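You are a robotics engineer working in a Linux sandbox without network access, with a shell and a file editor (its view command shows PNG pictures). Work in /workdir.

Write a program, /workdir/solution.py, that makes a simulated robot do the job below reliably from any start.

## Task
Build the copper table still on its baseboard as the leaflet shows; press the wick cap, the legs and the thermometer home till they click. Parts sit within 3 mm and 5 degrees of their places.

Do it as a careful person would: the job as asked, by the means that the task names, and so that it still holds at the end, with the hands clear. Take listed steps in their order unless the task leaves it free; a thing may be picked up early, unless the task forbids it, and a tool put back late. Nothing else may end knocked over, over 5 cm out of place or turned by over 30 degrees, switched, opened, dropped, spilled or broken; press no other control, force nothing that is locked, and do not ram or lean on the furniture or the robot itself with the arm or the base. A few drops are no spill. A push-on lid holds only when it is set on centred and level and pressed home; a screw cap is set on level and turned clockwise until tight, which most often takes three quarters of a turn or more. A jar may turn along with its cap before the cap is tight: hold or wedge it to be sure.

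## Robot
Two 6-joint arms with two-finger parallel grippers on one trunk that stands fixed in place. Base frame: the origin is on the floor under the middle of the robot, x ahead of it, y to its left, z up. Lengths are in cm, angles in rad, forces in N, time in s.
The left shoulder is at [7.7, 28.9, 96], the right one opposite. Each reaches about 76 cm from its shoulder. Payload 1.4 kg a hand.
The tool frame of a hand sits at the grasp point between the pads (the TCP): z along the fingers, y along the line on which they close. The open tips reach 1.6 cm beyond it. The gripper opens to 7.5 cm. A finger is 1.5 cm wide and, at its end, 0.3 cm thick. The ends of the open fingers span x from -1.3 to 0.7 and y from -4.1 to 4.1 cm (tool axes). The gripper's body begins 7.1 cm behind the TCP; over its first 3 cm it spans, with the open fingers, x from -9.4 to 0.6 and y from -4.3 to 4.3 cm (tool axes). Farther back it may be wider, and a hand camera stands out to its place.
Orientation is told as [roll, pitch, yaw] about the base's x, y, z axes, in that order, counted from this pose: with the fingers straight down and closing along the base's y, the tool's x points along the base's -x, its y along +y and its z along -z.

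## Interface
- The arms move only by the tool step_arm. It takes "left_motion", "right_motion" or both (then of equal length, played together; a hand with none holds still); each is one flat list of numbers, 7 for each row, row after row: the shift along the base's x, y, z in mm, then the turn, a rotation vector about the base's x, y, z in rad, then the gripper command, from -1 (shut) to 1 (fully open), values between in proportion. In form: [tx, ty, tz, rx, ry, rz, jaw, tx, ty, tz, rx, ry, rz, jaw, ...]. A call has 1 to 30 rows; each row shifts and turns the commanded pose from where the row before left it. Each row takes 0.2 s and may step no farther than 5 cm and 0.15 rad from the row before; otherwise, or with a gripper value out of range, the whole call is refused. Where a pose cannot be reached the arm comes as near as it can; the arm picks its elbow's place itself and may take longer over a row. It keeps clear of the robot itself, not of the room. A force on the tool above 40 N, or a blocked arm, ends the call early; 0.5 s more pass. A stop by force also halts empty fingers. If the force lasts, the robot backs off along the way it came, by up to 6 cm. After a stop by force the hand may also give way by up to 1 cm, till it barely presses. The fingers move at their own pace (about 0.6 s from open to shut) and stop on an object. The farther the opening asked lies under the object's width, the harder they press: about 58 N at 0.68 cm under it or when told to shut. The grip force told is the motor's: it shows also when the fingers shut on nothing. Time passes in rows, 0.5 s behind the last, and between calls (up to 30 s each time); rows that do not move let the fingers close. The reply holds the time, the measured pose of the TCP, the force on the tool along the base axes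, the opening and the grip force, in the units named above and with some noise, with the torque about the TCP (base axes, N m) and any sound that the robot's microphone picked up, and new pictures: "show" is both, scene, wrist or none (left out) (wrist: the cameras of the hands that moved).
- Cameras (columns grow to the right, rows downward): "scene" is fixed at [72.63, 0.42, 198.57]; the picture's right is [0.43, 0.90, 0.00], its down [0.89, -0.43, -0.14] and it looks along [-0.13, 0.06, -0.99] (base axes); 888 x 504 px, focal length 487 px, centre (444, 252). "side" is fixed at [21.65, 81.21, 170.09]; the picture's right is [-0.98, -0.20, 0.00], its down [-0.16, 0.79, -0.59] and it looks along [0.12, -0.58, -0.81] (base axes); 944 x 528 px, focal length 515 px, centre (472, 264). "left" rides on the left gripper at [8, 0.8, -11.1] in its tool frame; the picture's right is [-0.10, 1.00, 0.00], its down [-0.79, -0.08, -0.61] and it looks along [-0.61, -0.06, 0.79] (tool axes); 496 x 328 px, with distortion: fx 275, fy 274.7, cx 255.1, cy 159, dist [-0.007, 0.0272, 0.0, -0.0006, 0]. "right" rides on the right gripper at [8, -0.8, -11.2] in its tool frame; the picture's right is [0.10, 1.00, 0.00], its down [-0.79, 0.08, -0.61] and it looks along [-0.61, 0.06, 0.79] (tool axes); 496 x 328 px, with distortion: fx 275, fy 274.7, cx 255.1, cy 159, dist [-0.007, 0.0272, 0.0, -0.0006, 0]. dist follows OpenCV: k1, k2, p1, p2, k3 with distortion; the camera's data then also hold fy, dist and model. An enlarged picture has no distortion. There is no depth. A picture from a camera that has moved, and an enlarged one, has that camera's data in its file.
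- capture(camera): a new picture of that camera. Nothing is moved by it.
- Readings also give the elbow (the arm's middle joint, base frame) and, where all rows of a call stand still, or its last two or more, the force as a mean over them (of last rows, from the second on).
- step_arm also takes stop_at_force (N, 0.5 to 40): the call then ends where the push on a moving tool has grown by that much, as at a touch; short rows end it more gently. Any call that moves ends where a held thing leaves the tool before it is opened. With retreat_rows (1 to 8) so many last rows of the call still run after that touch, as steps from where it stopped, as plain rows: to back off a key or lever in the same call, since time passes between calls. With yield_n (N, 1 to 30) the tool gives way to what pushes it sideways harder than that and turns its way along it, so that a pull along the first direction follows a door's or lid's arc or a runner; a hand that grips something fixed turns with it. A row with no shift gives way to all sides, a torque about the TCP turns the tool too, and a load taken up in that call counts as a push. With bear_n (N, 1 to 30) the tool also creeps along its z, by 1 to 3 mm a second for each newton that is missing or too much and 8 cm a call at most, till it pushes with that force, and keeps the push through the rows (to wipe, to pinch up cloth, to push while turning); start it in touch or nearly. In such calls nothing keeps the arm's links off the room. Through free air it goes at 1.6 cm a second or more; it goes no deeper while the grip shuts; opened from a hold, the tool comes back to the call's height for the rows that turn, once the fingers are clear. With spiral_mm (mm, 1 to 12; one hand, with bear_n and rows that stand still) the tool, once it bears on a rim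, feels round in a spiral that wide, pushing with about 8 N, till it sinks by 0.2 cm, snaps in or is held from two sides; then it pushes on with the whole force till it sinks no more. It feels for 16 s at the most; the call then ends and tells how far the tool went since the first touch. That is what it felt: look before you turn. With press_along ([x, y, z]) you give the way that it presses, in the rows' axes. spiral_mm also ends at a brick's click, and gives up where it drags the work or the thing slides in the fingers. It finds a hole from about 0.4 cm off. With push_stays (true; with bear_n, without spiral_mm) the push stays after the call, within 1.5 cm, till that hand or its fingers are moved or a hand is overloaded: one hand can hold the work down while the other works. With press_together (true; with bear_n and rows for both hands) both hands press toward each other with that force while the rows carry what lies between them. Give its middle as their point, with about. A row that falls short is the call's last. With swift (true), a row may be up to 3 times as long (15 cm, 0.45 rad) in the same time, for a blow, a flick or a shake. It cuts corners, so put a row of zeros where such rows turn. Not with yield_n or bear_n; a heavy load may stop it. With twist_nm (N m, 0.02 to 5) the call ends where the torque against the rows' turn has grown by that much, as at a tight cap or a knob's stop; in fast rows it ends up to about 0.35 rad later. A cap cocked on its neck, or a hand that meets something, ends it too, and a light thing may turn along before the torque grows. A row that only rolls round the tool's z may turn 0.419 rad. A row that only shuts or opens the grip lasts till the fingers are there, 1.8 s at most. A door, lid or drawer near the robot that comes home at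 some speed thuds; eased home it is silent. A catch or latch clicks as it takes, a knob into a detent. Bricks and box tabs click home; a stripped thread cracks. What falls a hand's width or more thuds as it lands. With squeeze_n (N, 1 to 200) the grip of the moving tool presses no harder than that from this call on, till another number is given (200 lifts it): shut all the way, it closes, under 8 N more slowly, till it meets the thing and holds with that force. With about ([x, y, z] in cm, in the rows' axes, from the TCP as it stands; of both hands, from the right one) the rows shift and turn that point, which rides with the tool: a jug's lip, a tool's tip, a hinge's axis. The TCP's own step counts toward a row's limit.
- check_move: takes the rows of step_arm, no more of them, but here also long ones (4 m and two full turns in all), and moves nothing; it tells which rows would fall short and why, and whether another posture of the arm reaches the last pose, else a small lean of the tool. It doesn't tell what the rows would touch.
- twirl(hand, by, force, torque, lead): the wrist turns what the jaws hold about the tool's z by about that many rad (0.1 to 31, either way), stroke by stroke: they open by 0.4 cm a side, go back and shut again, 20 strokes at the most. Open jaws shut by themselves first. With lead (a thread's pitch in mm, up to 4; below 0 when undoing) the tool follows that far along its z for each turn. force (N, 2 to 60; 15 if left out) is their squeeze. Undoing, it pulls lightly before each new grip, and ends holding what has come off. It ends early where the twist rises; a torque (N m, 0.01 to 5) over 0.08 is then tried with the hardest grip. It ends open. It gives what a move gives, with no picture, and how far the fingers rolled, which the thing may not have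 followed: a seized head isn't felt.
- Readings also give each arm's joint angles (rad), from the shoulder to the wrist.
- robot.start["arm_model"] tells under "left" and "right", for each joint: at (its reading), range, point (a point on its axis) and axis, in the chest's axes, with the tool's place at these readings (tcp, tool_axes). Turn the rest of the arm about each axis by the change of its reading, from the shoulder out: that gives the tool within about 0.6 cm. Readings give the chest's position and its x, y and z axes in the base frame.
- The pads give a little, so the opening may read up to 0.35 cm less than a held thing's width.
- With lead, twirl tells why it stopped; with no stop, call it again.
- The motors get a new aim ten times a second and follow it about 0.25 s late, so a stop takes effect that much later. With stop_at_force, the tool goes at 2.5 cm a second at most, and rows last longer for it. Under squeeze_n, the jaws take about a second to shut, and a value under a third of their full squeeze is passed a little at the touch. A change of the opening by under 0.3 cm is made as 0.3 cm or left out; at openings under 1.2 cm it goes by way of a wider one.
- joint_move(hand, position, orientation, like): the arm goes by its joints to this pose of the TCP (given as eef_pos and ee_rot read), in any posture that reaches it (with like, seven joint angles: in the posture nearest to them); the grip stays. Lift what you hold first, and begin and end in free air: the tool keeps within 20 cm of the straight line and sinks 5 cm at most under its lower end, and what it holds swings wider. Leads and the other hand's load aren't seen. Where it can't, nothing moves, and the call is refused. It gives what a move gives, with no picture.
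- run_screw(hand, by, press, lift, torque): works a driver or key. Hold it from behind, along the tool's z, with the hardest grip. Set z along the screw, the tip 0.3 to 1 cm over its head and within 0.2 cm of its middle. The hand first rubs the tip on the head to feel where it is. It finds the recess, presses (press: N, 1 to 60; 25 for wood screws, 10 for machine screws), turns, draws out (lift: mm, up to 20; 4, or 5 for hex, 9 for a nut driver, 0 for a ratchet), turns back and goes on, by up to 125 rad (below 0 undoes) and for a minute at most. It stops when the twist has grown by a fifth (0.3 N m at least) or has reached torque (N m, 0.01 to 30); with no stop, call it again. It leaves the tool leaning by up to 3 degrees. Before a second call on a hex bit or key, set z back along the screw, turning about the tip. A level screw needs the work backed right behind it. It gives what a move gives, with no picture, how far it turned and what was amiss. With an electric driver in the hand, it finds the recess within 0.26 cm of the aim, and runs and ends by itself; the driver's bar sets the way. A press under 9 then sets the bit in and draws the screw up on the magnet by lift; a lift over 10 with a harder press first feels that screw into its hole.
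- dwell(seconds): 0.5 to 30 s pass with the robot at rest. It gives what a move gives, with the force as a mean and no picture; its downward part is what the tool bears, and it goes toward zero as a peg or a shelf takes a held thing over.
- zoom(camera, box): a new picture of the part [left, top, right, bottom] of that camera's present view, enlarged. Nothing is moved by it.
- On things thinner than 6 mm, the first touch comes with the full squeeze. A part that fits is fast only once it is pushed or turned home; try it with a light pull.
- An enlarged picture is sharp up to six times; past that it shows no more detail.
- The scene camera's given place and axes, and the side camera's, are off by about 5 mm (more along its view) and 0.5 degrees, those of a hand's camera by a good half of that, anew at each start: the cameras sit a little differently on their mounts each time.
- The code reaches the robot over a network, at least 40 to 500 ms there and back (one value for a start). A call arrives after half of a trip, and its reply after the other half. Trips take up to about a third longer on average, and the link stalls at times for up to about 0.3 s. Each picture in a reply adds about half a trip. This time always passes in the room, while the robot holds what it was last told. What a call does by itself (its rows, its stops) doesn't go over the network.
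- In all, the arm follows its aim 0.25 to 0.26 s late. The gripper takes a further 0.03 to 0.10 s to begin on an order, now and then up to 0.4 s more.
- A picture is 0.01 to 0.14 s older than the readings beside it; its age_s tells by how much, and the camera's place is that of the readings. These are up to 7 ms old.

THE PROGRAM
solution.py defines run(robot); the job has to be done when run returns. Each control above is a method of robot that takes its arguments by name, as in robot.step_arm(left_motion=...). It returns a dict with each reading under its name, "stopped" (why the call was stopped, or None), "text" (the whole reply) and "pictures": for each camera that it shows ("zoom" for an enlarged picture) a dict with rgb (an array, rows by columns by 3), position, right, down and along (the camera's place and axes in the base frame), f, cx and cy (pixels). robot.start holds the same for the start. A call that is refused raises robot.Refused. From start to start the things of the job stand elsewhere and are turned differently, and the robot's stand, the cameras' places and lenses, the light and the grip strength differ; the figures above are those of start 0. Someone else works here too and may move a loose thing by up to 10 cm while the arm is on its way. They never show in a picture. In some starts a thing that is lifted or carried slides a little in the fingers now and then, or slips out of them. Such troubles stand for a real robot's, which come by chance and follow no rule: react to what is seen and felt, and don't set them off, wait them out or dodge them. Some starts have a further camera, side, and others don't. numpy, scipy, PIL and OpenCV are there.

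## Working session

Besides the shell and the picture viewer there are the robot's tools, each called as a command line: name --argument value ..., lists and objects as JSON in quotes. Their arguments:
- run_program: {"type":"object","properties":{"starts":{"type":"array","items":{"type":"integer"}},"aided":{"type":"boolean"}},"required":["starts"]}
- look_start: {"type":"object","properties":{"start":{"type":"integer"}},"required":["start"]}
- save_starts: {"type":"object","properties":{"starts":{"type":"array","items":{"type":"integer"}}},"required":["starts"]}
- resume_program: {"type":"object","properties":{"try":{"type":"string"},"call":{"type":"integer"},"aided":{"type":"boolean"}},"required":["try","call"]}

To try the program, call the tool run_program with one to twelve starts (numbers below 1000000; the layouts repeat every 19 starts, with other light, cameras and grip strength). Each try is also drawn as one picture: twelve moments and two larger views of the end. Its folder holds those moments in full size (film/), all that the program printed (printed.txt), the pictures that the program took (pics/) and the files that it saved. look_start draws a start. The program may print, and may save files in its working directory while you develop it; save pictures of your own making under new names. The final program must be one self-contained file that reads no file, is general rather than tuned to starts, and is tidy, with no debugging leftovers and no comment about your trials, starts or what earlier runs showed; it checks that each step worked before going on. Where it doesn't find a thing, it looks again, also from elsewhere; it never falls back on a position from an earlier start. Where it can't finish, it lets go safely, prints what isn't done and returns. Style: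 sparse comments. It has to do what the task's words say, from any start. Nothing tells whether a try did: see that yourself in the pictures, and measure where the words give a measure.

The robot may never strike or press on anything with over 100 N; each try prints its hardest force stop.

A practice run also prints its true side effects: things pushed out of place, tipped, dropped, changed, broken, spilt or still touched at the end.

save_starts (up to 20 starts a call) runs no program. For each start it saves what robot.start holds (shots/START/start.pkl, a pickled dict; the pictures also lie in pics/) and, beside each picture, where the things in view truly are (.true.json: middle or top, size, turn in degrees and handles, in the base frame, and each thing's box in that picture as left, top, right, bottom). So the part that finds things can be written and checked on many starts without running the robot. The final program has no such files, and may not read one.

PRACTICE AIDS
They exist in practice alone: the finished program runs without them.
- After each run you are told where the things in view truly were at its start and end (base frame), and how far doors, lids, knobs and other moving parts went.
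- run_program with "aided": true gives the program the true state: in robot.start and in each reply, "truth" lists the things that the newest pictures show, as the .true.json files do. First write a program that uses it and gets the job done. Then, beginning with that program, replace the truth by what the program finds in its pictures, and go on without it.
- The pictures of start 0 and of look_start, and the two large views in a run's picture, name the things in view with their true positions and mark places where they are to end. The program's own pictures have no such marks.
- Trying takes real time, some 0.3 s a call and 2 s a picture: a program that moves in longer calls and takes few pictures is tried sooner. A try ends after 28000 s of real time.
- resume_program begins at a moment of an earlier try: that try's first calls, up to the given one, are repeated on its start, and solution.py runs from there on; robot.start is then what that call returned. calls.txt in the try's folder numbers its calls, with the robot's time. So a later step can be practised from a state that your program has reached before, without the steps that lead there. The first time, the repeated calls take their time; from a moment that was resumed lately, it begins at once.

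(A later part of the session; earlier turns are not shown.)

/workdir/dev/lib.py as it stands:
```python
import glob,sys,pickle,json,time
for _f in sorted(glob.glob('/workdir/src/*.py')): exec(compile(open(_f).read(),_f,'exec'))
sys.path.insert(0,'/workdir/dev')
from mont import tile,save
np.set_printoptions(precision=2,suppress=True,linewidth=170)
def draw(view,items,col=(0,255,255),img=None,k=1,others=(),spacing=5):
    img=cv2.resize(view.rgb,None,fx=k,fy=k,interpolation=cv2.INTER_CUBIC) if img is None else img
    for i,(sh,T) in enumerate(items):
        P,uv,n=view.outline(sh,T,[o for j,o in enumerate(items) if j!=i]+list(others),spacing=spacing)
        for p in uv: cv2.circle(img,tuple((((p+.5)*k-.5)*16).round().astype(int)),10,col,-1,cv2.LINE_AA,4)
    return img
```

```bash
cd /workdir; cat src/f_arm.py; cat src/h_plan.py
```

```text
# ---------------------------------------------------------------- cameras and arms

# For each joint: the dead band of its friction and the slack of its gears (rad), and its stiffness (N m / rad).
FRICTION = np.array([2.2, 11, 4.2, 2.8, 2.8, 2.8]) * 1e-3
SLACK = np.array([2.4, 0.5, 0.3, 0.2, 0.5, 0.7]) * 1e-3
STIFF = np.array([76, 76, 76, 11, 9.5, 9.5])
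OPEN = 7.5


class Mishap(Exception):
    """A step did not go as meant."""


class Link:
    """The robot, its newest readings and the clicks that it has heard."""

    def __init__(self, robot):
        self.robot, self.start, self.readings, self.clicks = robot, robot.start, dict(robot.start), 0

    def call(self, control, **arguments):
        try:
            reply = getattr(self.robot, control)(**arguments)
        except self.robot.Refused as refusal:
            raise Mishap("a call was refused: %s" % refusal)
        self.clicks += any(line.startswith("heard") and ("snap" in line or "click" in line) for line in reply["text"].splitlines())
        if control == "step_arm":
            self.readings.update(reply)
        return reply


class Camera:
    """A fixed camera; `drift` corrects its given place."""

    def __init__(self, link, name):
        self.link, self.name, self.drift = link, name, np.eye(4)
        self.lens = View(link.start["pictures"][name])

    def placed(self, given=None):
        return self.drift @ self.lens.T

    def zoom(self, lo, hi):
        pic = self.link.call("zoom", camera=self.name, box=[int(x) for x in (*lo, *hi)])["pictures"]["zoom"]
        return View(pic, self.placed(camera_pose(pic)))

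    def look(self, point, radius):
        """An enlarged picture of the room round a point."""
        lens, p = self.lens, apply(inv(self.placed()), point)
        depth = max(p[2], 1.0)
        half = lens.size * np.clip(radius * lens.f * norm(p) / depth ** 2 / lens.size[1], 1 / 12, 0.5)
        middle = np.clip(lens.c + lens.f * p[:2] / depth, half, lens.size - half)
        return self.zoom(middle - half, middle + half)

    def whole(self):
        pic = self.link.call("capture", camera=self.name)["pictures"][self.name]
        return View(pic, self.placed(camera_pose(pic)))

    def mosaic(self):
        """The whole view, pieced together from nine enlarged pictures."""
        whole = self.whole()
        rgb, f, c = cv2.resize(whole.rgb, None, fx=3, fy=3, interpolation=cv2.INTER_CUBIC), 3 * whole.f, 3 * whole.c + 1
        for corner in itertools.product(range(3), repeat=2):
            lo, hi = whole.size * corner // 3, whole.size * np.add(corner, 1) // 3
            tile, patch = self.zoom(lo, hi), rgb[3 * lo[1]:3 * hi[1], 3 * lo[0]:3 * hi[0]]
            M = np.c_[f / tile.f * np.eye(2), c - f / tile.f * tile.c - 3 * lo]
            sharp = cv2.warpAffine(tile.rgb, M, patch.shape[1::-1], flags=cv2.INTER_CUBIC, borderMode=cv2.BORDER_REPLICATE)
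            patch[:] = np.clip(sharp * (patch.mean((0, 1)) + 1) / (sharp.mean((0, 1)) + 1), 0, 255)
        return View(dict(rgb=rgb, f=f, cx=c[0] + 0.5, cy=c[1] + 0.5), whole.T)


def sag(q):
    """How far the links bend under their own weight, unseen by the motors."""
    upper, fore, hand = np.moveaxis(np.sin(np.cumsum(q[..., 1:4], -1) - [0, CRANK, CRANK]), -1, 0)
    sideways = 0.3 * np.sin(q[..., 4]) * np.cos(q[..., 1:4].sum(-1) - CRANK)
    return DEG * np.stack([0 * hand, 0.43 * upper + 0.26 * (fore - 1), 0.36 * (fore - 1) + 0.15 * hand, 0.6 * hand, sideways, 0 * hand], -1)


class Arm(Camera):
    """Works in true poses: `bias`, `mount` and `drift` correct what the motors and the camera's data tell.

    `lead` is how far each joint's command is ahead of its motor, `loose` how far its link is.
    """

    def __init__(self, link, name):
        super().__init__(link, name)
        self.jaw, self.stand, self.load, self.refuge = OPEN, np.eye(4), None, None
        self.bias, self.lead, self.loose = np.zeros((3, 6))
        self.mount = self.given_mount = inv(read_pose(link.start, name)) @ self.lens.T

    def motors(self, given=None):
        read = read_pose(self.link.readings, self.name) if given is None else given @ inv(self.given_mount)
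        return inverse(self.name, read)[0]

    def true(self, raw):
        return raw + self.bias + sag(raw)

    def raw(self, q):
        return q - self.bias - sag(q - self.bias)

    @property
    def q(self):
        return self.true(self.motors() + self.loose)

    @property
    def T(self):
        return self.drift @ forward(self.name, self.q)

    @property
    def width(self):
        return self.link.readings[self.name + "_grip_width"]

    def placed(self, given=None):
        return self.drift @ forward(self.name, self.true(self.motors(given) + self.loose)) @ self.mount

    def solve(self, T):
        q, slack = inverse(self.name, inv(self.drift) @ T)
        raw = self.raw(q)
        stretch = np.minimum(slack + 0.02, (raw[..., 2] - CRANK - 0.12) / 4)
        return q, np.minimum(stretch, np.minimum(raw - LOW, HIGH - raw).min(-1))

    def send(self, aims, **options):
        """One row for each set of joint commands; tells whether the robot took them all as given."""
        taken = True
        for i in range(0, len(aims), 30):
            before, part = self.motors(), aims[i:i + 30]
            poses = forward(self.name, np.vstack([before + self.lead, part]))
            rows = np.c_[gap(poses[:-1], poses[1:]) * [10, 10, 10, 1, 1, 1], np.full(len(part), self.jaw / 3.75 - 1)]
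            reply = self.link.call("step_arm", **{self.name + "_motion": rows.ravel().tolist()}, **options)
            self.loose = np.clip(self.loose + before - self.motors(), -SLACK, SLACK)
            self.lead = np.zeros(6) if reply["stopped"] else part[-1] - self.motors()
            if reply["stopped"]:
                raise Mishap("the %s arm was stopped: %s" % (self.name, reply["stopped"]))
            taken &= "out of reach" not in reply["text"]
        return taken

    def steer(self, aim, pace=0.02):
        start = self.motors() + self.lead
        return self.send(np.linspace(start, aim, int(np.abs(aim - start).max() / pace) + 3)[1:])

    def settle(self, before):
        """After a move in free air, a joint that has turned is led by just its dead band."""
        moved = self.motors() - before
        self.lead = np.where(np.abs(moved) > 0.0035, FRICTION * np.sign(moved), np.clip(self.lead, -FRICTION, FRICTION))

    def play(self, path, free=True):
        """One row for each posture; a joint that turns back is first led across its dead band."""
        path, band, before = np.vstack([self.q, path]), FRICTION + SLACK, self.motors()
        sides = [np.clip((self.lead - self.loose) / band, -1, 1)]
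        for d in np.diff(path, axis=0):
            sides.append(np.clip(sides[-1] + d / 0.003, -1, 1))
        if (np.abs(self.lead) > 0.035).any():
            self.steer(before + FRICTION * sides[0])
        self.send((self.raw(path) + band * np.array(sides))[1:])
        if free:
            self.settle(before)
            far = np.ptp(path, axis=0) > 0.03
            self.loose, self.lead = np.where(far, -SLACK * sides[-1], self.loose), np.where(far, FRICTION * sides[-1], self.lead)

    def line(self, T, free=True):
        start = self.T
        d = gap(start, T)
        n = int(max(norm(d[:3]) / 1.0, norm(d[3:]) / 0.06)) + 1
        q, slack = self.solve(np.array([nudged(start, d * (i + 1) / n) for i in range(n)]))
        if slack.min() < -0.03:
            raise Mishap("a pose is out of the %s arm's reach" % self.name)
        self.play(q, free)

    def trim(self, T, point=PAD):
        """A fine move for a point of the tool; a joint that would bring more doubt than gain stays still."""
        weights, before = 1 / np.r_[0.03, 0.03, 0.1, np.full(3, 0.45 * DEG)], self.motors()
        J, miss = (rates(self.name, self.q, point) * weights).T, gap(self.T @ pose(point), T @ pose(point)) * weights
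        used = np.array(list(itertools.product((0, 1), repeat=6)))
        d = np.linalg.pinv(J * used[:, None]) @ miss * used
        aims = np.where(used, self.loose + d + (FRICTION + SLACK) * np.sign(d), 0.6 * self.lead)
        doubt = used * norm(J, axis=0) * (0.0003 + 0.15 * np.abs(aims - d - self.lead))
        self.steer(before + aims[np.argmin(((d @ J.T - miss) ** 2 + doubt ** 2).sum(1))], 0.003)
        self.settle(before)

    def reach(self, T, within=0.1, tries=4):
        """Goes straight to a pose, then takes out what the soft joints leave."""
        for _ in range(tries):
            d = gap(self.T, T)
            off = norm(d * [1, 1, 0.7, 8, 8, 8])
            if off > within:
                self.line(T) if off > 0.6 else self.trim(T)

    def lower(self, depth, step):
        """Goes straight down in short steps; tells whether nothing held the hand up."""
        start = self.T
        for down in np.linspace(0, depth, int(abs(depth) / step) + 2)[1:]:
            self.line(shifted(start, -down * EZ), False)
            if self.T[2, 3] - start[2, 3] + down > 0.6:
                return False
        return True

    def pressing(self, q, force):
        """The commands that push straight down: each joint is led on by as much as its share of the force bends it."""
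        bend = rates(self.name, q, PAD)[..., 2] * -force / 100 / STIFF
        return self.raw(q) + bend + np.clip(bend, -FRICTION, FRICTION)

    def bear(self, T, force):
        return self.steer(self.pressing(self.solve(T)[0], force))

    def relax(self):
        """Takes off whatever push the hand's readings show."""
        for _ in range(5):
            force, torque = (np.array(self.link.readings[self.name + key]) for key in ("_contact_force", "_torque"))
            if norm(force) < 7:
                break
            self.lead = -rates(self.name, self.q, np.zeros(3)) @ np.r_[force / 100, torque] / STIFF
            self.steer(self.motors() + 0.25 * self.lead)
        self.lead = np.zeros(6)

    def follow(self, postures):
        """Goes through the postures, easing into and out of each."""
        path, u = [self.q], np.linspace(0, 1, 40)
        for q in postures:
            T = forward(self.name, path[-1] + np.outer(u, q - path[-1]))
            d = gap(T[:-1], T[1:])
            rows = np.r_[0, np.cumsum(np.maximum(norm(d[:, :3], axis=1) / 4.0, norm(d[:, 3:], axis=1) / 0.12))]
            pace = np.r_[0.4, np.ones(int(rows[-1])), 0.45, 0.15]
            path += list(path[-1] + np.outer(np.interp(np.cumsum(pace) / pace.sum() * rows[-1], rows, u), q - path[-1]))
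        self.play(path[1:])

    def grip(self, width, **options):
        self.jaw = float(np.clip(width, 0, OPEN))
        self.send(np.tile(self.motors() + self.lead, (4, 1)), **options)
        if self.load is None:
            self.lead = np.clip(self.lead, -FRICTION, FRICTION)

# ---------------------------------------------------------------- the steps, and how each part is held

# on, at: its seat; gates: the heights over the seat at which it enters something; play: how far aside it may be then;
# turns: in how many turned ways it fits (36 for round parts); click: the push (N) to allow for;
# pads: (height on its axis, width there, cost) of the places to grip it
Part = collections.namedtuple("Part", "on at gates play turns click squeeze pads")
KIT = {
    "burner": Part("baseboard", (BURNER_X, 0, BOARD_TOP), [0.62], 0.11, 36, 0, 200, [(2.0, 5.2, 0)]),
    "cap": Part("burner", (0, 0, 2.76), [0.84], 0.06, 36, 12, 200, [(1.4, 2.7, 0)]),
    "leg": Part("baseboard", (BURNER_X, 0, BOARD_TOP), [1.41], 0.06, 36, 20, 200, [(5, 1, 0), (6.5, 1, 0.1), (8, 1, 0.3)]),
    "ring": Part("baseboard", (BURNER_X, 0, BOARD_TOP + 9), [1.0], 0.13, 3, 0, 200, [(0.45, 2.3, 0)]),
    "boiler": Part("ring", (0, 0, -2.2), [2.55], 0.1, 36, 0, 200, [(8.15, 5, 0)]),
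    "sieve": Part("boiler", (0, 0, 5.38), [3.42], 0.12, 36, 0, 200, [(5.1, 1.27, 0)]),
    "glass": Part("baseboard", (GLASS_X, 0, BOARD_TOP), [0.52], 0.11, 36, 0, 25, [(3.4, 3.8, 0)]),
    "cooler": Part("baseboard", (PEDESTAL_X, 0, 8.03), [0.84], 0.06, 1, 0, 200, [(5, 5.74, 0), (6.6, 5.74, 0.1)]),
    "coil": Part("cooler", (0, 0, 0.3), [7.5, 5, 1.6], 0.1, 36, 0, 200, [(9, 1.88, 0), (4.8, 5.3, 2), (0.9, 0.56, 3)]),
    "head": Part("boiler", (0, 0, 7.7), [3.3, 1.1], 0.07, 1, 0, 200, [(8.7, 2.16, 0)]),
    "thermometer": Part("head", (0, 0, 5.62), [3.67], 0.08, 36, 16, 200, [(5, 3.6, 0), (2.6, 0.47, 2)]),
}
Plan = collections.namedtuple("Plan", "cost arm hold width")
TURNS = spin(np.arange(36) * 10 * DEG)
LOOSE = 1.4


@functools.lru_cache
def holds(kind):
    """Tool poses in a part's frame, by hold and by turn about its axis; the widths and costs of the holds."""
    leans = np.arange(-180, 180, 12) if kind in ("coil", "thermometer") else np.arange(-24, 100, 8)
    sides = (-5.65, 5.65) if kind == "ring" else (0,)
    poses, widths, costs = [], [], []
    for (z, width, cost), lean, y in itertools.product(KIT[kind].pads, leans, sides):
        R = tool(0, lean * DEG)
        poses.append(pose([0.3 * (y != 0) * -1, y, z] - R @ PAD, R))
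        widths.append(width)
        costs.append(cost + abs(lean - (80 if len(leans) > 20 else 12)) / 80)
    return TURNS @ np.array(poses)[:, None], np.array(widths), np.array(costs)


def opening(width):
    return np.minimum(width + LOOSE, OPEN)


def effort(arm, room, T, width, wanted=True, push=0):
    """How awkward each tool pose is for an arm: infinite where it is out of reach or has no room."""
    q, slack = arm.solve(T)
    cost = 7 * np.maximum(0.18 - slack, 0) + 0.3 * np.abs(q[..., 4]) + 0.1 * np.abs(q[..., 5])
    cost = np.where((slack > 0.025) & wanted, cost, np.inf)
    ok = np.isfinite(cost)
    if push and ok.any():
        aims = arm.pressing(q[ok], push)
        free = (aims > LOW + [0, 0, CRANK + 0.1, 0, 0, 0]).all(1) & (aims < HIGH).all(1) & (trunk_gap(arm, aims) > 0.3)
        cost[ok] += np.where(free, 2 * np.abs(aims - q[ok]).max(1), np.inf)
        ok = np.isfinite(cost)
    if room is not None and ok.any():
        fingers, rest, _ = room.gaps(arm, q[ok], np.broadcast_to(width, ok.shape)[ok]).T
        crowd = 2.5 * np.maximum(0.65 - fingers, 0) + 0.6 * np.maximum(1.6 - rest, 0)
        cost[ok] += np.where((fingers > 0.08) & (rest > 0.1), crowd, np.inf)
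    return cost


def best_turn(cost, turns):
    """For each hold, the least cost among the turns that leave a part looking the same."""
    return np.tile(cost.reshape(*cost.shape[:-1], turns, -1).min(-2), turns)


def way_out(arm, room, T, width, rise):
    """The shift that takes open fingers clear of a part, if there is one and the hand can also rise."""
    back = -T[:3, 2]
    ways = unit([back, 2 * back + EZ, back + EZ, back + 2.5 * EZ, EZ, back - 0.4 * EZ, EZ]) * np.r_[np.full(6, 4.5), rise][:, None]
    q, slack = arm.solve(shifted(T, ways[:, None] * np.linspace(0.2, 1, 5)[:, None]))
    gaps = room.gaps(arm, q, width)
    score = np.minimum(gaps[..., 0], 0.6).mean(1) + 0.3 * gaps[:, -1, :2].min(1) - 0.02 * np.arange(7)
    ok = (slack.min(1) > 0.01) & (gaps[..., :2].min((1, 2)) > 0.05)
    if slack[-1].min() > 0.01 and gaps[-1, :, 1].min() > 0.05 and ok[:-1].any():
        return ways[np.argmax(np.where(ok, score, -9)[:-1])]


SIGHT = unit([-0.4, 0, 0.92])


def vantages(arm, room, point, ranges, lowest=0):
    """Postures with room to spare from which a hand's camera has the point in clear view, and where that camera is."""
    yaw, lean, far = np.reshape(np.meshgrid(np.arange(24) * 15 * DEG, np.arange(-12, 73, 12) * DEG, ranges), (3, -1))
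    R = tool(yaw, lean)
    eye = point - R @ SIGHT * far[:, None]
    T = pose(eye - R @ arm.mount[:3, 3], R)
    q, slack = arm.solve(T)
    ok = (slack > 0.1) & (np.minimum(T[:, 2, 3], eye[:, 2] - 2) > lowest)
    ok[ok] = room.gaps(arm, q[ok], arm.jaw).min(-1) > 1.9
    return q[ok], eye[ok]
```

```bash
cd /workdir; cat dev/hooks.py dev/x5.py; cat src/i_cell.py
```

```text
# development wrapper: logging, overlays, checkpoints
import os,types,traceback
LOG=open('log.txt','w'); T0=time.time(); CALLS=[0]; NOW=[0]; REC=[]
def log(*a):
    print('[%d %.0fs]'%(CALLS[0],NOW[0]),*[np.round(x,2) if isinstance(x,(float,np.ndarray,np.floating)) else x for x in a],file=LOG,flush=True)
def g6(d): return np.r_[np.round(d[:3]*10,1),np.round(d[3:]/DEG,1)]
class Spy:
    def __init__(s,robot): s.r=robot; s.start=robot.start; s.Refused=robot.Refused; s.truth={}
    def __getattr__(s,n):
        def f(**k):
            r=getattr(s.r,n)(**k); CALLS[0]+=1; NOW[0]=r.get('t',NOW[0])
            extra=[l for l in r['text'].split('\n') if not l.startswith(('t:','left_','right_','chest','truth','left joints allow','right joints allow','stops so far'))]
            if n=='step_arm':
                if r['stopped'] or extra: log('   step |',(r['stopped'] or ' / '.join(extra))[:200])
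            elif any('heard' in l for l in extra): log('   heard in',n,extra)
            return r
        return f
_seek=seek; SHOTS=[0]; DRAW=[True]
def seek(views,group,T,prior,others=(),guesses=None):
    f=_seek(views,group,T,prior,others,guesses); who=sys._getframe(1).f_code.co_name
    if who=='refine': return f
    SHOTS[0]+=1; name=[k for k,s in SHAPES.items() if s is group[0][0]][0]
    log('    seek#%d'%SHOTS[0],who,name,'score %.2f n %d strain %.1f'%(f.score,f.count,f.strain),g6(gap(T,f.T)))
    if DRAW[0]:
        os.makedirs('fits',exist_ok=True)
        ims=[draw(v,[(s,f.T@L) for s,L in group],others=others,spacing=7) for v in views]
        cv2.imwrite('fits/%03d.jpg'%SHOTS[0],tile(ims,len(ims))[...,::-1],[1,85])
    return f
def after(cls,name,say):
    old=getattr(cls,name)
    def new(self,*a,**k):
        try: r=old(self,*a,**k)
        except Mishap as e: log('  !!',name,e); raise
        say(self,r,*a,**k); return r
    setattr(cls,name,new)
def _bear(s,r,T,F):
    R=s.link.readings; h=s.name; log('   bear',F,'dev',g6(gap(T@pose(PAD),s.T@pose(PAD))),'F',R[h+'_contact_force'],R[h+'_torque'],'lean %.0f'%np.degrees(np.arccos(np.clip(-T[2,2],-1,1))))
    REC.append(dict(tag='bear',F=F,hand=h,raw=s.motors(),lead=s.lead.copy(),force=R[h+'_contact_force'],torque=R[h+'_torque'],kind=s.load and s.load.kind))
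after(Arm,'bear',_bear)
after(Arm,'lower',lambda s,r,depth,step: log('   lower',r,depth,'F',s.link.readings[s.name+'_contact_force']))
after(Arm,'trim',lambda s,r,T,point=PAD: log('   trim',g6(gap(T@pose(point),s.T@pose(point)))))
_send=Arm.send
def send(s,aims,**k):
    a=dict(tag='send',who=sys._getframe(2).f_code.co_name+'/'+sys._getframe(3).f_code.co_name,hand=s.name,raw0=s.motors(),lead0=s.lead.copy(),aims=np.array(aims)); REC.append(a); _send(s,aims,**k); a['raw1']=s.motors()
Arm.send=send
after(Job,'measure',lambda s,r,*a: log('   measure',g6(-r)))
after(Job,'enter',lambda s,r,*a: log('  enter',r))
after(Job,'press',lambda s,r,*a: log('  pressed'))
after(Job,'carry',lambda s,r,arm,g: log('  carried',arm.load.kind,'w',arm.width,'lean %.0f'%np.degrees(np.arccos(-arm.T[2,2]))))
after(Job,'post',lambda s,r,*a: log('  post',r.name))
after(Job,'calibrate',lambda s,r: log('CAL',r,g6(gap(np.eye(4),s.arms[0].stand))[3:],[list(np.round(a.bias/DEG,1)) for a in s.arms][0][:0],*[np.r_[a.bias/DEG] for a in s.arms]))
after(Job,'choose',lambda s,r,p,*a: sys._getframe(2).f_code.co_name=='fetch' and log('  choose',p.kind,'%.2f'%r.cost,*(r.arm and (r.arm.name,'lean %.0f'%np.degrees(np.arccos(np.clip(-r.hold[2,2],-1,1))),'z %.1f'%apply(r.hold,PAD)[2]) or ())))
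after(Job,'detour',lambda s,r,p,*a: log('  detour',p.kind,r[0],r[1] and r[2][:3,3]))
after(Job,'take',lambda s,r,p,plan: log('  took',p.kind,'w',plan.arm.width,'local',g6(gap(pose(PAD),p.local@plan.hold@pose(PAD)))))
after(Job,'seat',lambda s,r,*a: log('SEATED',g6(r)))
after(Job,'find',lambda s,r,b,cam,sv: log('  find',b.kind,cam.name,'sure' if b.sure else 'UNSURE',b.clarity,b.local is not None and np.r_[b.centre,b.T[2,2]]))
after(Job,'glance',lambda s,r: log('  glance',*['%s%s %.2f'%('' if b.sure else '**',b.kind[:4],b.clarity) for b in s.besides()]))
after(Job,'set_down',lambda s,r,*a: log('  set down'))
after(Job,'recover',lambda s,r,*a: log('  recovered',[(a.width,a.load and a.load.kind) for a in s.arms]))
_adv=Job.advance
def advance(s,part,n):
    log('STEP',part.kind,n,'real %.0f'%(time.time()-T0)); pickle.dump((CALLS[0],[(b.kind,b.local is not None and b.T,b.parent and s.things.index(b.parent) if isinstance(b.parent,Body) else None,b.sure,b.clarity,b.clicked) for b in s.things],[(a.bias,a.mount,a.stand,a.lead,a.loose,a.jaw) for a in s.arms],[c.drift for c in s.fixed],s.corners,{s.things.index(b):p for b,p in s.sockets.items()},[(c.lens.T,c.lens.f,c.lens.c,c.lens.size) for c in s.fixed+s.arms],[a.given_mount for a in s.arms]),open('state%d.pkl'%CALLS[0],'wb'))
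    try: _adv(s,part,n)
    except Mishap as e: log('MISHAP',e); raise
Job.advance=advance
NAMES={'still baseboard':'baseboard','spirit burner':'burner','wick cap':'cap','stand leg':'leg','stand ring':'ring','copper boiler':'boiler','herb sieve':'sieve','receiving glass':'glass','copper cooler':'cooler','copper coil':'coil','onion head':'head','dial thermometer':'thermometer','ring rest':'rest','drilled parts block':'block','leaflet':'leaflet'}
def from_truth(t):
    k=NAMES[t['name']]; T=pose([*t['centre'][:2],t['foot_top_z'][0]],rot(EZ*t['yaw']*DEG))
    return k,T@pose({'head':[-4.85,0,0],'cooler':[-1.9,0,0],'leaflet':[0,-9.65,0]}.get(k,[0,0,0]))
exec(open('/workdir/dev/lib.py').read()); exec(open('/workdir/dev/hooks.py').read())
_run=run
def run(robot):
    try: _run(Spy(robot))
    except Exception: log(traceback.format_exc()); print('CRASH')
    log('END real %.0f'%(time.time()-T0)); pickle.dump(REC,open('rec.pkl','wb'))

# ---------------------------------------------------------------- the two arms at the table

PARK = {"left": np.array([1.45, -0.25, 1.95, 1.3, 0, 0]), "right": np.array([-1.45, -0.25, 1.95, 1.3, 0, 0])}


class Cell:
    def __init__(self, robot):
        self.link = Link(robot)
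        self.arms = [Arm(self.link, name) for name in HANDS]
        self.fixed = [Camera(self.link, name) for name in ("scene", "side") if name in robot.start["pictures"]]
        self.things = [Body(kind) for kind in CORES for _ in range(3 if kind == "leg" else 1)]
        self.board, self.corners, self.calibrated = self.named("baseboard"), None, False

    def other(self, arm):
        return self.arms[arm is self.arms[0]]

    def named(self, kind):
        return next(body for body in self.things if body.kind == kind)

    def besides(self, *bodies):
        return [body for body in self.things if body.local is not None and body not in bodies]

    def hiding(self, camera, *but):
        """The solids that may stand between a camera and the given bodies."""
        return solids(b for b in self.besides(*but) if b.sure) + [s for arm in self.arms for s in screens(arm, arm is camera)]

    def travel(self, arm, q):
        room, part = Room(solids(self.besides(arm.load)), self.other(arm)), arm.load
        way = room.route(arm, q, arm.width, (part.shape, part.local)) if part else room.route(arm, q, arm.jaw)
        arm.refuge = None
        arm.follow(way)
        if np.abs(q - arm.q).max() > 0.03:
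            arm.follow([q])
        arm.refuge = arm.T

    def park(self, *arms):
        for arm in arms or sorted(self.arms, key=lambda arm: -arm.T[2, 3]):
            if np.abs(PARK[arm.name] - arm.q).max() > 0.15:
                self.travel(arm, PARK[arm.name])
            arm.drift, arm.refuge = arm.stand, None

    def register(self, camera, focus, radius, *but, doubt=0.2):
        """A picture of the room round a point, with the camera's place corrected by what it sees of the still."""
        view, F, still = camera.look(focus, radius), pose(focus), [b for b in self.besides(*but) if self.board.bears(b)]
        group = sorted([(b.shape, inv(F) @ b.T) for b in still], key=lambda g: norm(apply(g[1], g[0].centre)))
        fit = seek([view], group, F, belief(doubt, 0.3), self.hiding(camera, *still))
        view.tied = fit.score > 0.25 and fit.count > 60
        if view.tied:
            camera.drift, view.T = F @ inv(fit.T) @ camera.drift, F @ inv(fit.T) @ view.T
        return view

    def lookouts(self):
        """The fixed cameras, then the hands' cameras over one place after another."""
        for camera in self.fixed:
            if self.board.sure:
                self.register(camera, self.board.centre, 20, doubt=1)
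            yield camera, Survey(camera.mosaic())
        if self.calibrated or not self.board.sure:
            places = [body.centre for body in self.besides() if not body.sure]
            for point in places + [np.array([x, y, TABLE]) for x in (40, 66) for y in (42, 12, -12, -42)]:
                arm = self.arms[int(point[1] < 0)]
                postures, eyes = vantages(arm, Room(solids(self.besides()), self.other(arm)), point, (28, 38), TABLE + 14)
                if len(postures) and not arm.load:
                    self.travel(arm, postures[np.argmax(unit(eyes - point)[:, 2])])
                    view = arm.whole()
                    yield arm, Survey(view)
                    self.park(arm)

    def find(self, body, camera, survey):
        """Takes the best fit of a thing in a survey as its place, if that is about as clear as the last."""
        kind, known, ring = body.kind, body.local is not None, self.named("ring")
        riders = {b: inv(body.T) @ b.T for b in self.besides(body) if body.bears(b)}
        if kind == "block" and not known:
            riders = dict(zip((b for b in self.things if b.kind == "leg"), (pose([x, 0, 0.6]) for x in PEGS)))
        extras, others = [(b.shape, L) for b, L in riders.items()], self.hiding(camera, body, *riders)
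        fits = [refine(survey.view, [(body.shape, np.eye(4)), *extras], body.T, 0.4, 2, others)] if known else []
        if kind == "rest" and ring.sure and ring.parent is None:
            fits.append(best_spin([survey.view], kind, shifted(ring.T, EZ * (TABLE - ring.T[2, 3])), others, SPANS[kind]))
        if known or kind != "leg":
            fits += survey.find(kind, as_laid_out(kind), others, extras)
        if known and kind in KIT and (kind == "ring" or max(fit.score for fit in fits) < 0.55):
            fits += survey.find(kind, as_fallen(kind), others)
        fit = max(fits, key=merit, default=None)
        if fit and fit.score > max(0.2, body.clarity - 0.1):
            if not body.parent or norm(fit.T[:3] - body.T[:3], axis=0)[2:] @ [5, 1] > 0.8:
                body.put(fit.T)
                body.clicked = False
            turn = np.sqrt(np.linalg.inv(fit.info + belief(1, 20))[5, 5])
            body.clarity, body.sure = fit.score, fit.score > 0.32 and (kind not in ("ring", "cooler") or turn < 1.3 * DEG)
            for rider in [] if known else riders:
                rider.parent, rider.local, rider.sure = body, riders[rider], True

    def search(self):
        """Looks for whatever is not surely placed, from one camera after another."""
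        wanted = [body for body in self.things if not body.sure]
        self.park()
        for body in wanted:
            body.clarity = 0
        for camera, survey in self.lookouts() if wanted else ():
            if self.corners is None:
                self.corners = survey.corners
            for body in wanted:
                if not body.sure:
                    self.find(body, camera, survey)
            if all(body.sure for body in wanted if body.kind != "rest"):
                break
        for body in wanted:
            body.sure, body.clarity = body.sure or self.calibrated and body.clarity > 0, 0
        self.park()

    def glance(self):
        """Checks with the scene camera that each thing is still where it was."""
        camera, view = self.fixed[0], None
        for body in sorted((b for b in self.besides() if b.sure and not isinstance(b.parent, Arm)), key=lambda b: b.centre[1]):
            if view is None or view.holds(view.project(apply(body.T, body.shape.points))).mean() < 0.9:
                view = camera.look(body.centre + max(18 - body.shape.radius, 0) * EY, 26)
            fit = refine(view, [(body.shape, np.eye(4))], body.T, 0.3, 1, self.hiding(camera, body))
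            moved = norm(apply(fit.T, body.shape.centre) - body.centre) > (0.5 if body is self.board else 1)
            if fit.count > 25:
                body.sure, body.clarity = fit.score > max(0.13, 0.6 * body.clarity) and not moved, fit.score

    def calibrate(self):
        """Looks at the baseboard from several sides and works out the offsets of the arms and of their stand."""
        board, sights, x, middle = self.board, [], np.zeros(30), pose(self.board.T[:3, 3])
        first, drifts, corners = [(b, b.T) for b in self.besides() if not b.parent], [c.drift for c in self.fixed], self.corners
        doubt = np.r_[np.tile(np.r_[np.array([1, 1, 1, 3, 3, 3]) * DEG, np.full(3, 0.3), np.full(3, 0.3 * DEG)], 2),
                      1.5, 1.5, 0.7, 0.5 * DEG, DEG, 2 * DEG]

        def misses(x):
            level = np.array([0, 0, 1, 1, 1, 0])
            stand, table = (nudged(middle, x[24:] * mask) @ inv(middle) for mask in (level, 1 - level))
            for arm, own in zip(self.arms, x[:24].reshape(2, 12)):
                arm.bias, arm.mount, arm.stand, arm.drift = own[:6], nudged(arm.given_mount, own[6:]), stand, stand
            for body, T in first:
                body.put(table @ T)
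            for camera, drift in zip(self.fixed, drifts):
                camera.drift, self.corners = table @ drift, apply(table, corners)
            out = [W @ gap(T @ inv(stand @ forward(arm.name, arm.true(raw)) @ arm.mount) @ board.T @ inv(L), seen)
                   for arm, raw, T, L, seen, W in sights]
            return np.r_[np.ravel([r / (1 + r @ r / 30) ** 0.25 for r in out]), x / doubt]

        misses(x)
        for arm in self.arms:
            postures, eyes = vantages(arm, Room(solids(self.besides()), self.other(arm)), board.centre, (25, 33, 42), TABLE + 16)
            apart, good = 0.02 * eyes[:, 2] - norm(postures[:, 4:], axis=1), 0
            for i in range(min(9, len(postures))):
                q = postures[np.argmax(apart)]
                apart = np.minimum(apart if i else np.inf, norm((postures - q) * [1.5, 1.5, 1.5, 1, 1, 0.6], axis=1))
                self.travel(arm, q)
                view = arm.zoom((70, 0), (426, 235))
                F, wide = pose(view.eye), 3.5 if good == 0 else 2 if good < 3 else 0.8
                along, L = unit(board.centre - view.eye), inv(F) @ board.T
                guesses = [nudged(F, np.r_[along * a, along * b * DEG] * wide) for a in (-0.5, 0, 0.5) for b in (-1.4, -0.7, 0, 0.7, 1.4)]
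                fit = seek([view], [(board.shape, L)], F, belief(0.6 * wide, wide), self.hiding(arm, board), guesses)
                if fit.score > 0.35 and fit.count > 150:
                    spread = np.linalg.inv(fit.info + belief(9, 30)) + np.linalg.inv(belief(0.06, 0.08))
                    sights.append((arm, arm.motors() + arm.loose, view.T, L, fit.T, np.linalg.cholesky(np.linalg.inv(spread)).T))
                    for _ in range(3):
                        r = misses(x)
                        J = np.array([misses(x + d) - r for d in np.diag(doubt) / 100]).T * 100
                        x = x - doubt * np.linalg.lstsq(J, r, rcond=None)[0]
                    misses(x)
                    good += 1
                if good == 6:
                    break
            if good < 3:
                raise Mishap("the %s hand's camera does not find the baseboard" % arm.name)
            self.park(arm)
        self.glance()
        self.calibrated = board.sure
        return np.mean(misses(x) ** 2)
```

```bash
cd /workdir; sed -i "s/_send(s,aims,\*\*k); a\['raw1'\]=s.motors()/r=_send(s,aims,**k); a['raw1']=s.motors(); return r/" dev/hooks.py; grep -c "return r" dev/hooks.py; cat src/g_room.py src/e_kin.py; grep -h "step |" runs/019_start*/log.txt | cut -c1-200 | sed 's/^\[[^]]*\]//' | sort | uniq -c | sort -rn | head -20
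```

```text
3

# ---------------------------------------------------------------- things, and the room between them

class Body:
    """A thing whose pose is kept relative to what carries it; `clarity` is how well it showed when last seen."""

    def __init__(self, kind, T=None):
        self.kind, self.shape, self.parent, self.local = kind, SHAPES[kind], None, T
        self.sure, self.clarity, self.clicked, self.width = False, 0, False, 0

    def put(self, T, parent=None):
        self.parent, self.local = parent, T if parent is None else inv(parent.T) @ T

    def bears(self, body):
        return body is self or isinstance(body.parent, Body) and self.bears(body.parent)

    @property
    def T(self):
        return self.local if self.parent is None else self.parent.T @ self.local

    @property
    def centre(self):
        return apply(self.T, self.shape.centre)


def solids(bodies):
    return [(body.shape, body.T) for body in bodies]


def finger_section(z):
    """How thick a finger is, and where its back edge lies."""
    return (np.interp(z, [-7.1, -4.3, -1.5, -0.8, 1.6], [2.65, 1.84, 0.67, 0.55, 0.3]),
            np.interp(z, [-5.5, -4.3, 1.6], [-9.4, -5.8, -0.7]))


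def finger_balls():
    for z in (1.45, 1, 0.5, 0, -0.55, -1.15, -1.8, -2.6, -3.5, -4.6, -6):
        thick, back = finger_section(z)
        for x in np.linspace(back + thick / 2, 0.7 - thick / 2, int((0.7 - back) / max(0.6, 0.8 * thick)) + 2):
            yield from ((x, side * thick / 2, z, thick / 2) for side in (-1, 1))


FINGERS = np.array(list(finger_balls()))
PALM = np.array([(x, y, -8.6, 2) for x in (-7.9, -5.5, -3.2, -0.9) for y in (-2.8, 0, 2.8)]
                + [(-4.4, 0, z, 3.6) for z in (-12, -15, -18)] + [(-8, 0, -13, 2.8)]
                + [(x, 0, -12, 1.5) for x in (0.5, 2.5, 4.5, 6.5)] + [(8.6, y, -11.9, 2.3) for y in (-0.7, 0.7)])
LINKS = np.array([(1 - u, u, 0) for u in np.linspace(0, 1, 7)] + [(0, 0.5, 0.5), (0, 0, 1)])
RADII = np.r_[FINGERS[:, 3], PALM[:, 3], np.full(len(LINKS), 5.3)]
SPREAD = np.outer(np.r_[np.sign(FINGERS[:, 1]), np.zeros(len(PALM))], EY) / 2
GLOBE = unit([p for p in itertools.product(np.linspace(-1, 1, 5), repeat=3) if max(map(abs, p)) == 1])
TRUNK = cKDTree(Shape(box((-10, -45, 79), (17.3, 45, 87.3)), box((-10, -12, 87), (6, 12, 150)), grain=1.5).cloud)


def balls(arm, q, width):
    """The middles of spheres that wrap the fingers, the hand and the forearm."""
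    T, joints, _ = chain(arm.name, q)
    hand = np.r_[FINGERS, PALM][:, :3] + np.multiply.outer(width, SPREAD)
    return apply(arm.drift, np.concatenate([apply(T, hand), LINKS @ joints[..., 2:5, :]], -2))


def trunk_gap(arm, q):
    return (TRUNK.query(balls(arm, q, 4)[..., 80:, :], distance_upper_bound=9)[0] - RADII[80:]).min(-1)


@functools.lru_cache
def gripper(width):
    fingers = [Hull([(x, side * (width / 2 + u), z) for z in span for u in (-0.03, finger_section(z)[0] + 0.08)
                     for x in (0.78, finger_section(z)[1] - 0.08)])
               for side in (-1, 1) for span in ((1.5, -1.5), (-1.5, -5.5, -7.1))]
    return Shape(*fingers, box((-9.4, -4.3, -10.1), (0.6, 4.3, -7.1)), grain=2)


def screens(arm, own=False, q=None, width=None):
    """What an arm hides from a camera."""
    T, joints, _ = chain(arm.name, arm.q if q is None else q)
    out = [(gripper(round(arm.width if width is None else width, 1)), arm.drift @ T)]
    if not own:
        lens = apply(T, [(-4.4, 0, -12), (8, 0, -12), (9, 0, -12)])
        links = Tube(np.r_[joints[1:5], lens[:1]], 4.6)
        out.append((Shape(links, Tube(lens[:2], 0.9), Tube(lens[1:], 2.1), grain=3), arm.drift))
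    return out


class Room:
    """Tells how much room an arm has among the given solids and the other arm."""

    def __init__(self, things, other=None, q=None):
        clouds = [apply(T, shape.cloud) for shape, T in things] + [TRUNK.data]
        if other is not None:
            P = balls(other, other.q if q is None else q, other.width)
            wide = RADII[:, None, None] + 2.5
            clouds.append(thinned((P[:, None] + wide * GLOBE).reshape(-1, 3), 1.2))
        self.tree = cKDTree(np.concatenate(clouds), balanced_tree=False, compact_nodes=False)

    def around(self, P, r, most):
        d = self.tree.query(P, distance_upper_bound=np.max(r) + most)[0]
        return np.minimum((np.minimum(d, P[..., 2] - TABLE) - r).min(-1), most)

    def gaps(self, arm, q, width, load=None):
        """The room left round the fingers, round the rest of the arm and round what it carries."""
        P, cuts = balls(arm, q, width), (0, 80, len(FINGERS), len(RADII) - len(LINKS), len(RADII))
        tips, roots, palm, links = (self.around(P[..., a:b, :], RADII[a:b], 2) for a, b in zip(cuts, cuts[1:]))
        carried = 2 + 0 * tips
        if load is not None:
            shape, local = load
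            carried = self.around(apply(arm.drift @ forward(arm.name, q) @ local, shape.points), 0.2, 2)
        return np.stack([np.minimum(tips, roots), np.minimum(palm, links), carried], -1)

    def passes(self, arm, start, end, width, load, least):
        """Whether the straight way between two postures keeps the room asked for, less so near its ends."""
        length = np.abs(end - start) @ [55, 55, 45, 28, 20, 12]
        u = np.linspace(0, 1, int(length / 1.2) + 3)[1:-1, None]
        need = np.minimum(np.minimum(least[0] + 0.1 * u * length, least[1] + 0.1 * (1 - u) * length), least[2])
        q = start + u * (end - start)
        return all((self.gaps(arm, q[k::5], width, load) >= need[k::5]).all() for k in range(min(5, len(q))))

    def route(self, arm, goal, width, load=None):
        """Postures to pass on a clear way to the goal."""
        ends = np.array([arm.q, goal])
        rng = np.random.default_rng(0)
        raised = [q + lift * np.array([0, -1, bend, -bend / 2, 0, 0]) for q in ends for lift in (0.1, 0.2, 0.35, 0.55) for bend in (0, 1)]
        between = ends[0] + rng.uniform(-0.1, 1.1, (90, 1)) * (goal - ends[0]) + rng.normal([0, -0.25, 0.1, 0, 0, 0], 0.25, (90, 6))
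        nodes = np.r_[raised, between]
        nodes = nodes[arm.solve(arm.drift @ forward(arm.name, nodes))[1] > 0.03]
        nodes = np.r_[ends, nodes]
        room = self.gaps(arm, nodes, width, load)
        for wanted in (1.7, 0.9, 0.4):
            least = np.minimum(room - 0.15, wanted)
            cost, known = norm((nodes[:, None] - nodes) * [1.4, 1.4, 1, 0.7, 0.5, 0.4], axis=2) + 0.1, set()
            tight = np.r_[False, False, room[2:].min(1) < wanted]
            cost[tight], cost[:, tight] = np.inf, np.inf
            for _ in range(120):
                far, before = dijkstra(cost, indices=1, return_predecessors=True)
                if np.isinf(far[0]):
                    break
                way = [0]
                while way[-1] != 1:
                    way.append(before[way[-1]])
                for i, j in zip(way, way[1:]):
                    if (i, j) not in known and not self.passes(arm, nodes[i], nodes[j], width, load, (least[i], least[j], wanted)):
                        cost[i, j] = cost[j, i] = np.inf
                        break
                    known.add((i, j))
                else:
                    return nodes[way[1:]]
        raise Mishap("there is no clear way for the %s arm" % arm.name)

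# ---------------------------------------------------------------- the arms' geometry

HANDS = ("left", "right")
DOWN = np.diag([-1.0, 1, -1])
ROOT = {"left": np.array([6.0, 30, 96]), "right": np.array([6.0, -30, 96])}
UPPER, FORE, CRANK, WRIST, SHOULDER = 26.4, 25.224, 0.2402, 7.4, 2.0
TIP, PAD = np.array([4.4, 0, 16.61]), np.array([0, 0, 0.6])
LOW = np.array([-2.5, -1.53, 0.04, -1.535, -1.535, -2.059])
HIGH = np.array([2.5, 2.05, 3.05, 1.535, 1.535, 2.059])


def tool(yaw, lean=0.0, roll=0.0):
    """Tool axes: the camera looks toward `yaw`, and the fingers lean forward from straight down."""
    yaw, lean, roll = np.broadcast_arrays(yaw, lean, roll)
    return Rotation.from_euler("xyz", np.stack([roll, -lean, yaw], -1)).as_matrix() @ DOWN


def chain(hand, q):
    """The tool's pose, and a point on each joint's axis with that axis."""
    h, a, b, c, t, r = np.moveaxis(np.asarray(q, float), -1, 0)[..., None]
    out, side = np.cos(h) * EX + np.sin(h) * EY, np.cos(h) * EY - np.sin(h) * EX
    ray = lambda angle: out * np.sin(angle) + EZ * np.cos(angle)
    shoulder = ROOT[hand] + SHOULDER * out
    elbow = shoulder + UPPER * ray(a)
    wrist = elbow + FORE * ray(a + b - CRANK)
    d, up = ray(a + b + c), ray(a + b + c - np.pi / 2)
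    centre = wrist + WRIST * d
    z, y = d * np.cos(t) + side * np.sin(t), side * np.cos(t) - d * np.sin(t)
    x = y * np.sin(r) - up * np.cos(r)
    R = np.stack([x, np.cross(z, x), z], -1)
    points = np.stack([ROOT[hand] + 0 * out, shoulder, elbow, wrist, centre, centre], -2)
    return pose(centre + R @ TIP, R), points, np.stack([EZ + 0 * out, side, side, side, up, z], -2)


def forward(hand, q):
    return chain(hand, q)[0]


def rates(hand, q, point):
    """The shift of a point of the tool, and the tool's turn, for each joint's turn."""
    T, joints, axes = chain(hand, q)
    return np.concatenate([np.cross(axes, (T[..., :3, :3] @ point + T[..., :3, 3])[..., None, :] - joints), axes], -1)


def inverse(hand, T):
    """Joint angles for tool poses, and how far (rad) they stay from the limits; below 0 is out of reach."""
    x, z = T[..., :3, 0], T[..., :3, 2]
    dot = lambda u, v: (u * v).sum(-1)
    C = T[..., :3, 3] - T[..., :3, :3] @ TIP - ROOT[hand]
    h = heading(C)
    out, side = np.stack([np.cos(h), np.sin(h), 0 * h], -1), np.stack([-np.sin(h), np.cos(h), 0 * h], -1)
    t = np.arcsin(np.clip(dot(z, side), -1, 1))
    pitch = np.arctan2(dot(z, out), z[..., 2]) % (2 * np.pi)
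    u, w = dot(C, out) - SHOULDER - WRIST * np.sin(pitch), C[..., 2] - WRIST * np.cos(pitch)
    span = np.hypot(u, w)
    bend = np.arccos(np.clip((span ** 2 - UPPER ** 2 - FORE ** 2) / (2 * UPPER * FORE), -1, 1))
    a = np.arctan2(u, w) - np.arctan2(FORE * np.sin(bend), UPPER + FORE * np.cos(bend))
    up = EZ * np.sin(pitch)[..., None] - out * np.cos(pitch)[..., None]
    r = np.arctan2(dot(x, np.cross(up, z)), -dot(x, up))
    q = np.stack([h, a, bend + CRANK, pitch - a - bend - CRANK, t, r], -1)
    slack = np.minimum(np.minimum(q - LOW, HIGH - q).min(-1), (UPPER + FORE - 0.3 - span) / 12)
    return q, np.minimum(slack, (dot(C, out) - 8) / 20)


def read_pose(reply, hand):
    return pose(reply[hand + "_eef_pos"], Rotation.from_euler("xyz", reply[hand + "_ee_rot"]).as_matrix() @ DOWN)

      2     step | left hand out of reach, approached as far as the arm can: row 1 (row 1: the arm would meet the other arm; short by 0.4 cm and 0.0 rad)
      1     step | right hand out of reach, approached as far as the arm can: row 6 (row 6: the arm would meet the robot's body; short by 3.2 cm and 0.105 rad)
      1     step | right hand out of reach, approached as far as the arm can: row 29 (row 29: the arm would meet the other arm; short by 0.4 cm and 0.017 rad)
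      1     step | right hand out of reach, approached as far as the arm can: row 1 (row 1: the arm would meet the robot's body; short by 1.2 cm and 0.035 rad)
      1     step | left hand out of reach, approached as far as the arm can: row 29 (row 29: the arm would meet the other arm; short by 1.1 cm and 0.052 rad)
      1     step | left hand out of reach, approached as far as the arm can: row 1 (row 1: the arm would meet the other arm; short by 0.6 cm and 0.0 rad)
```

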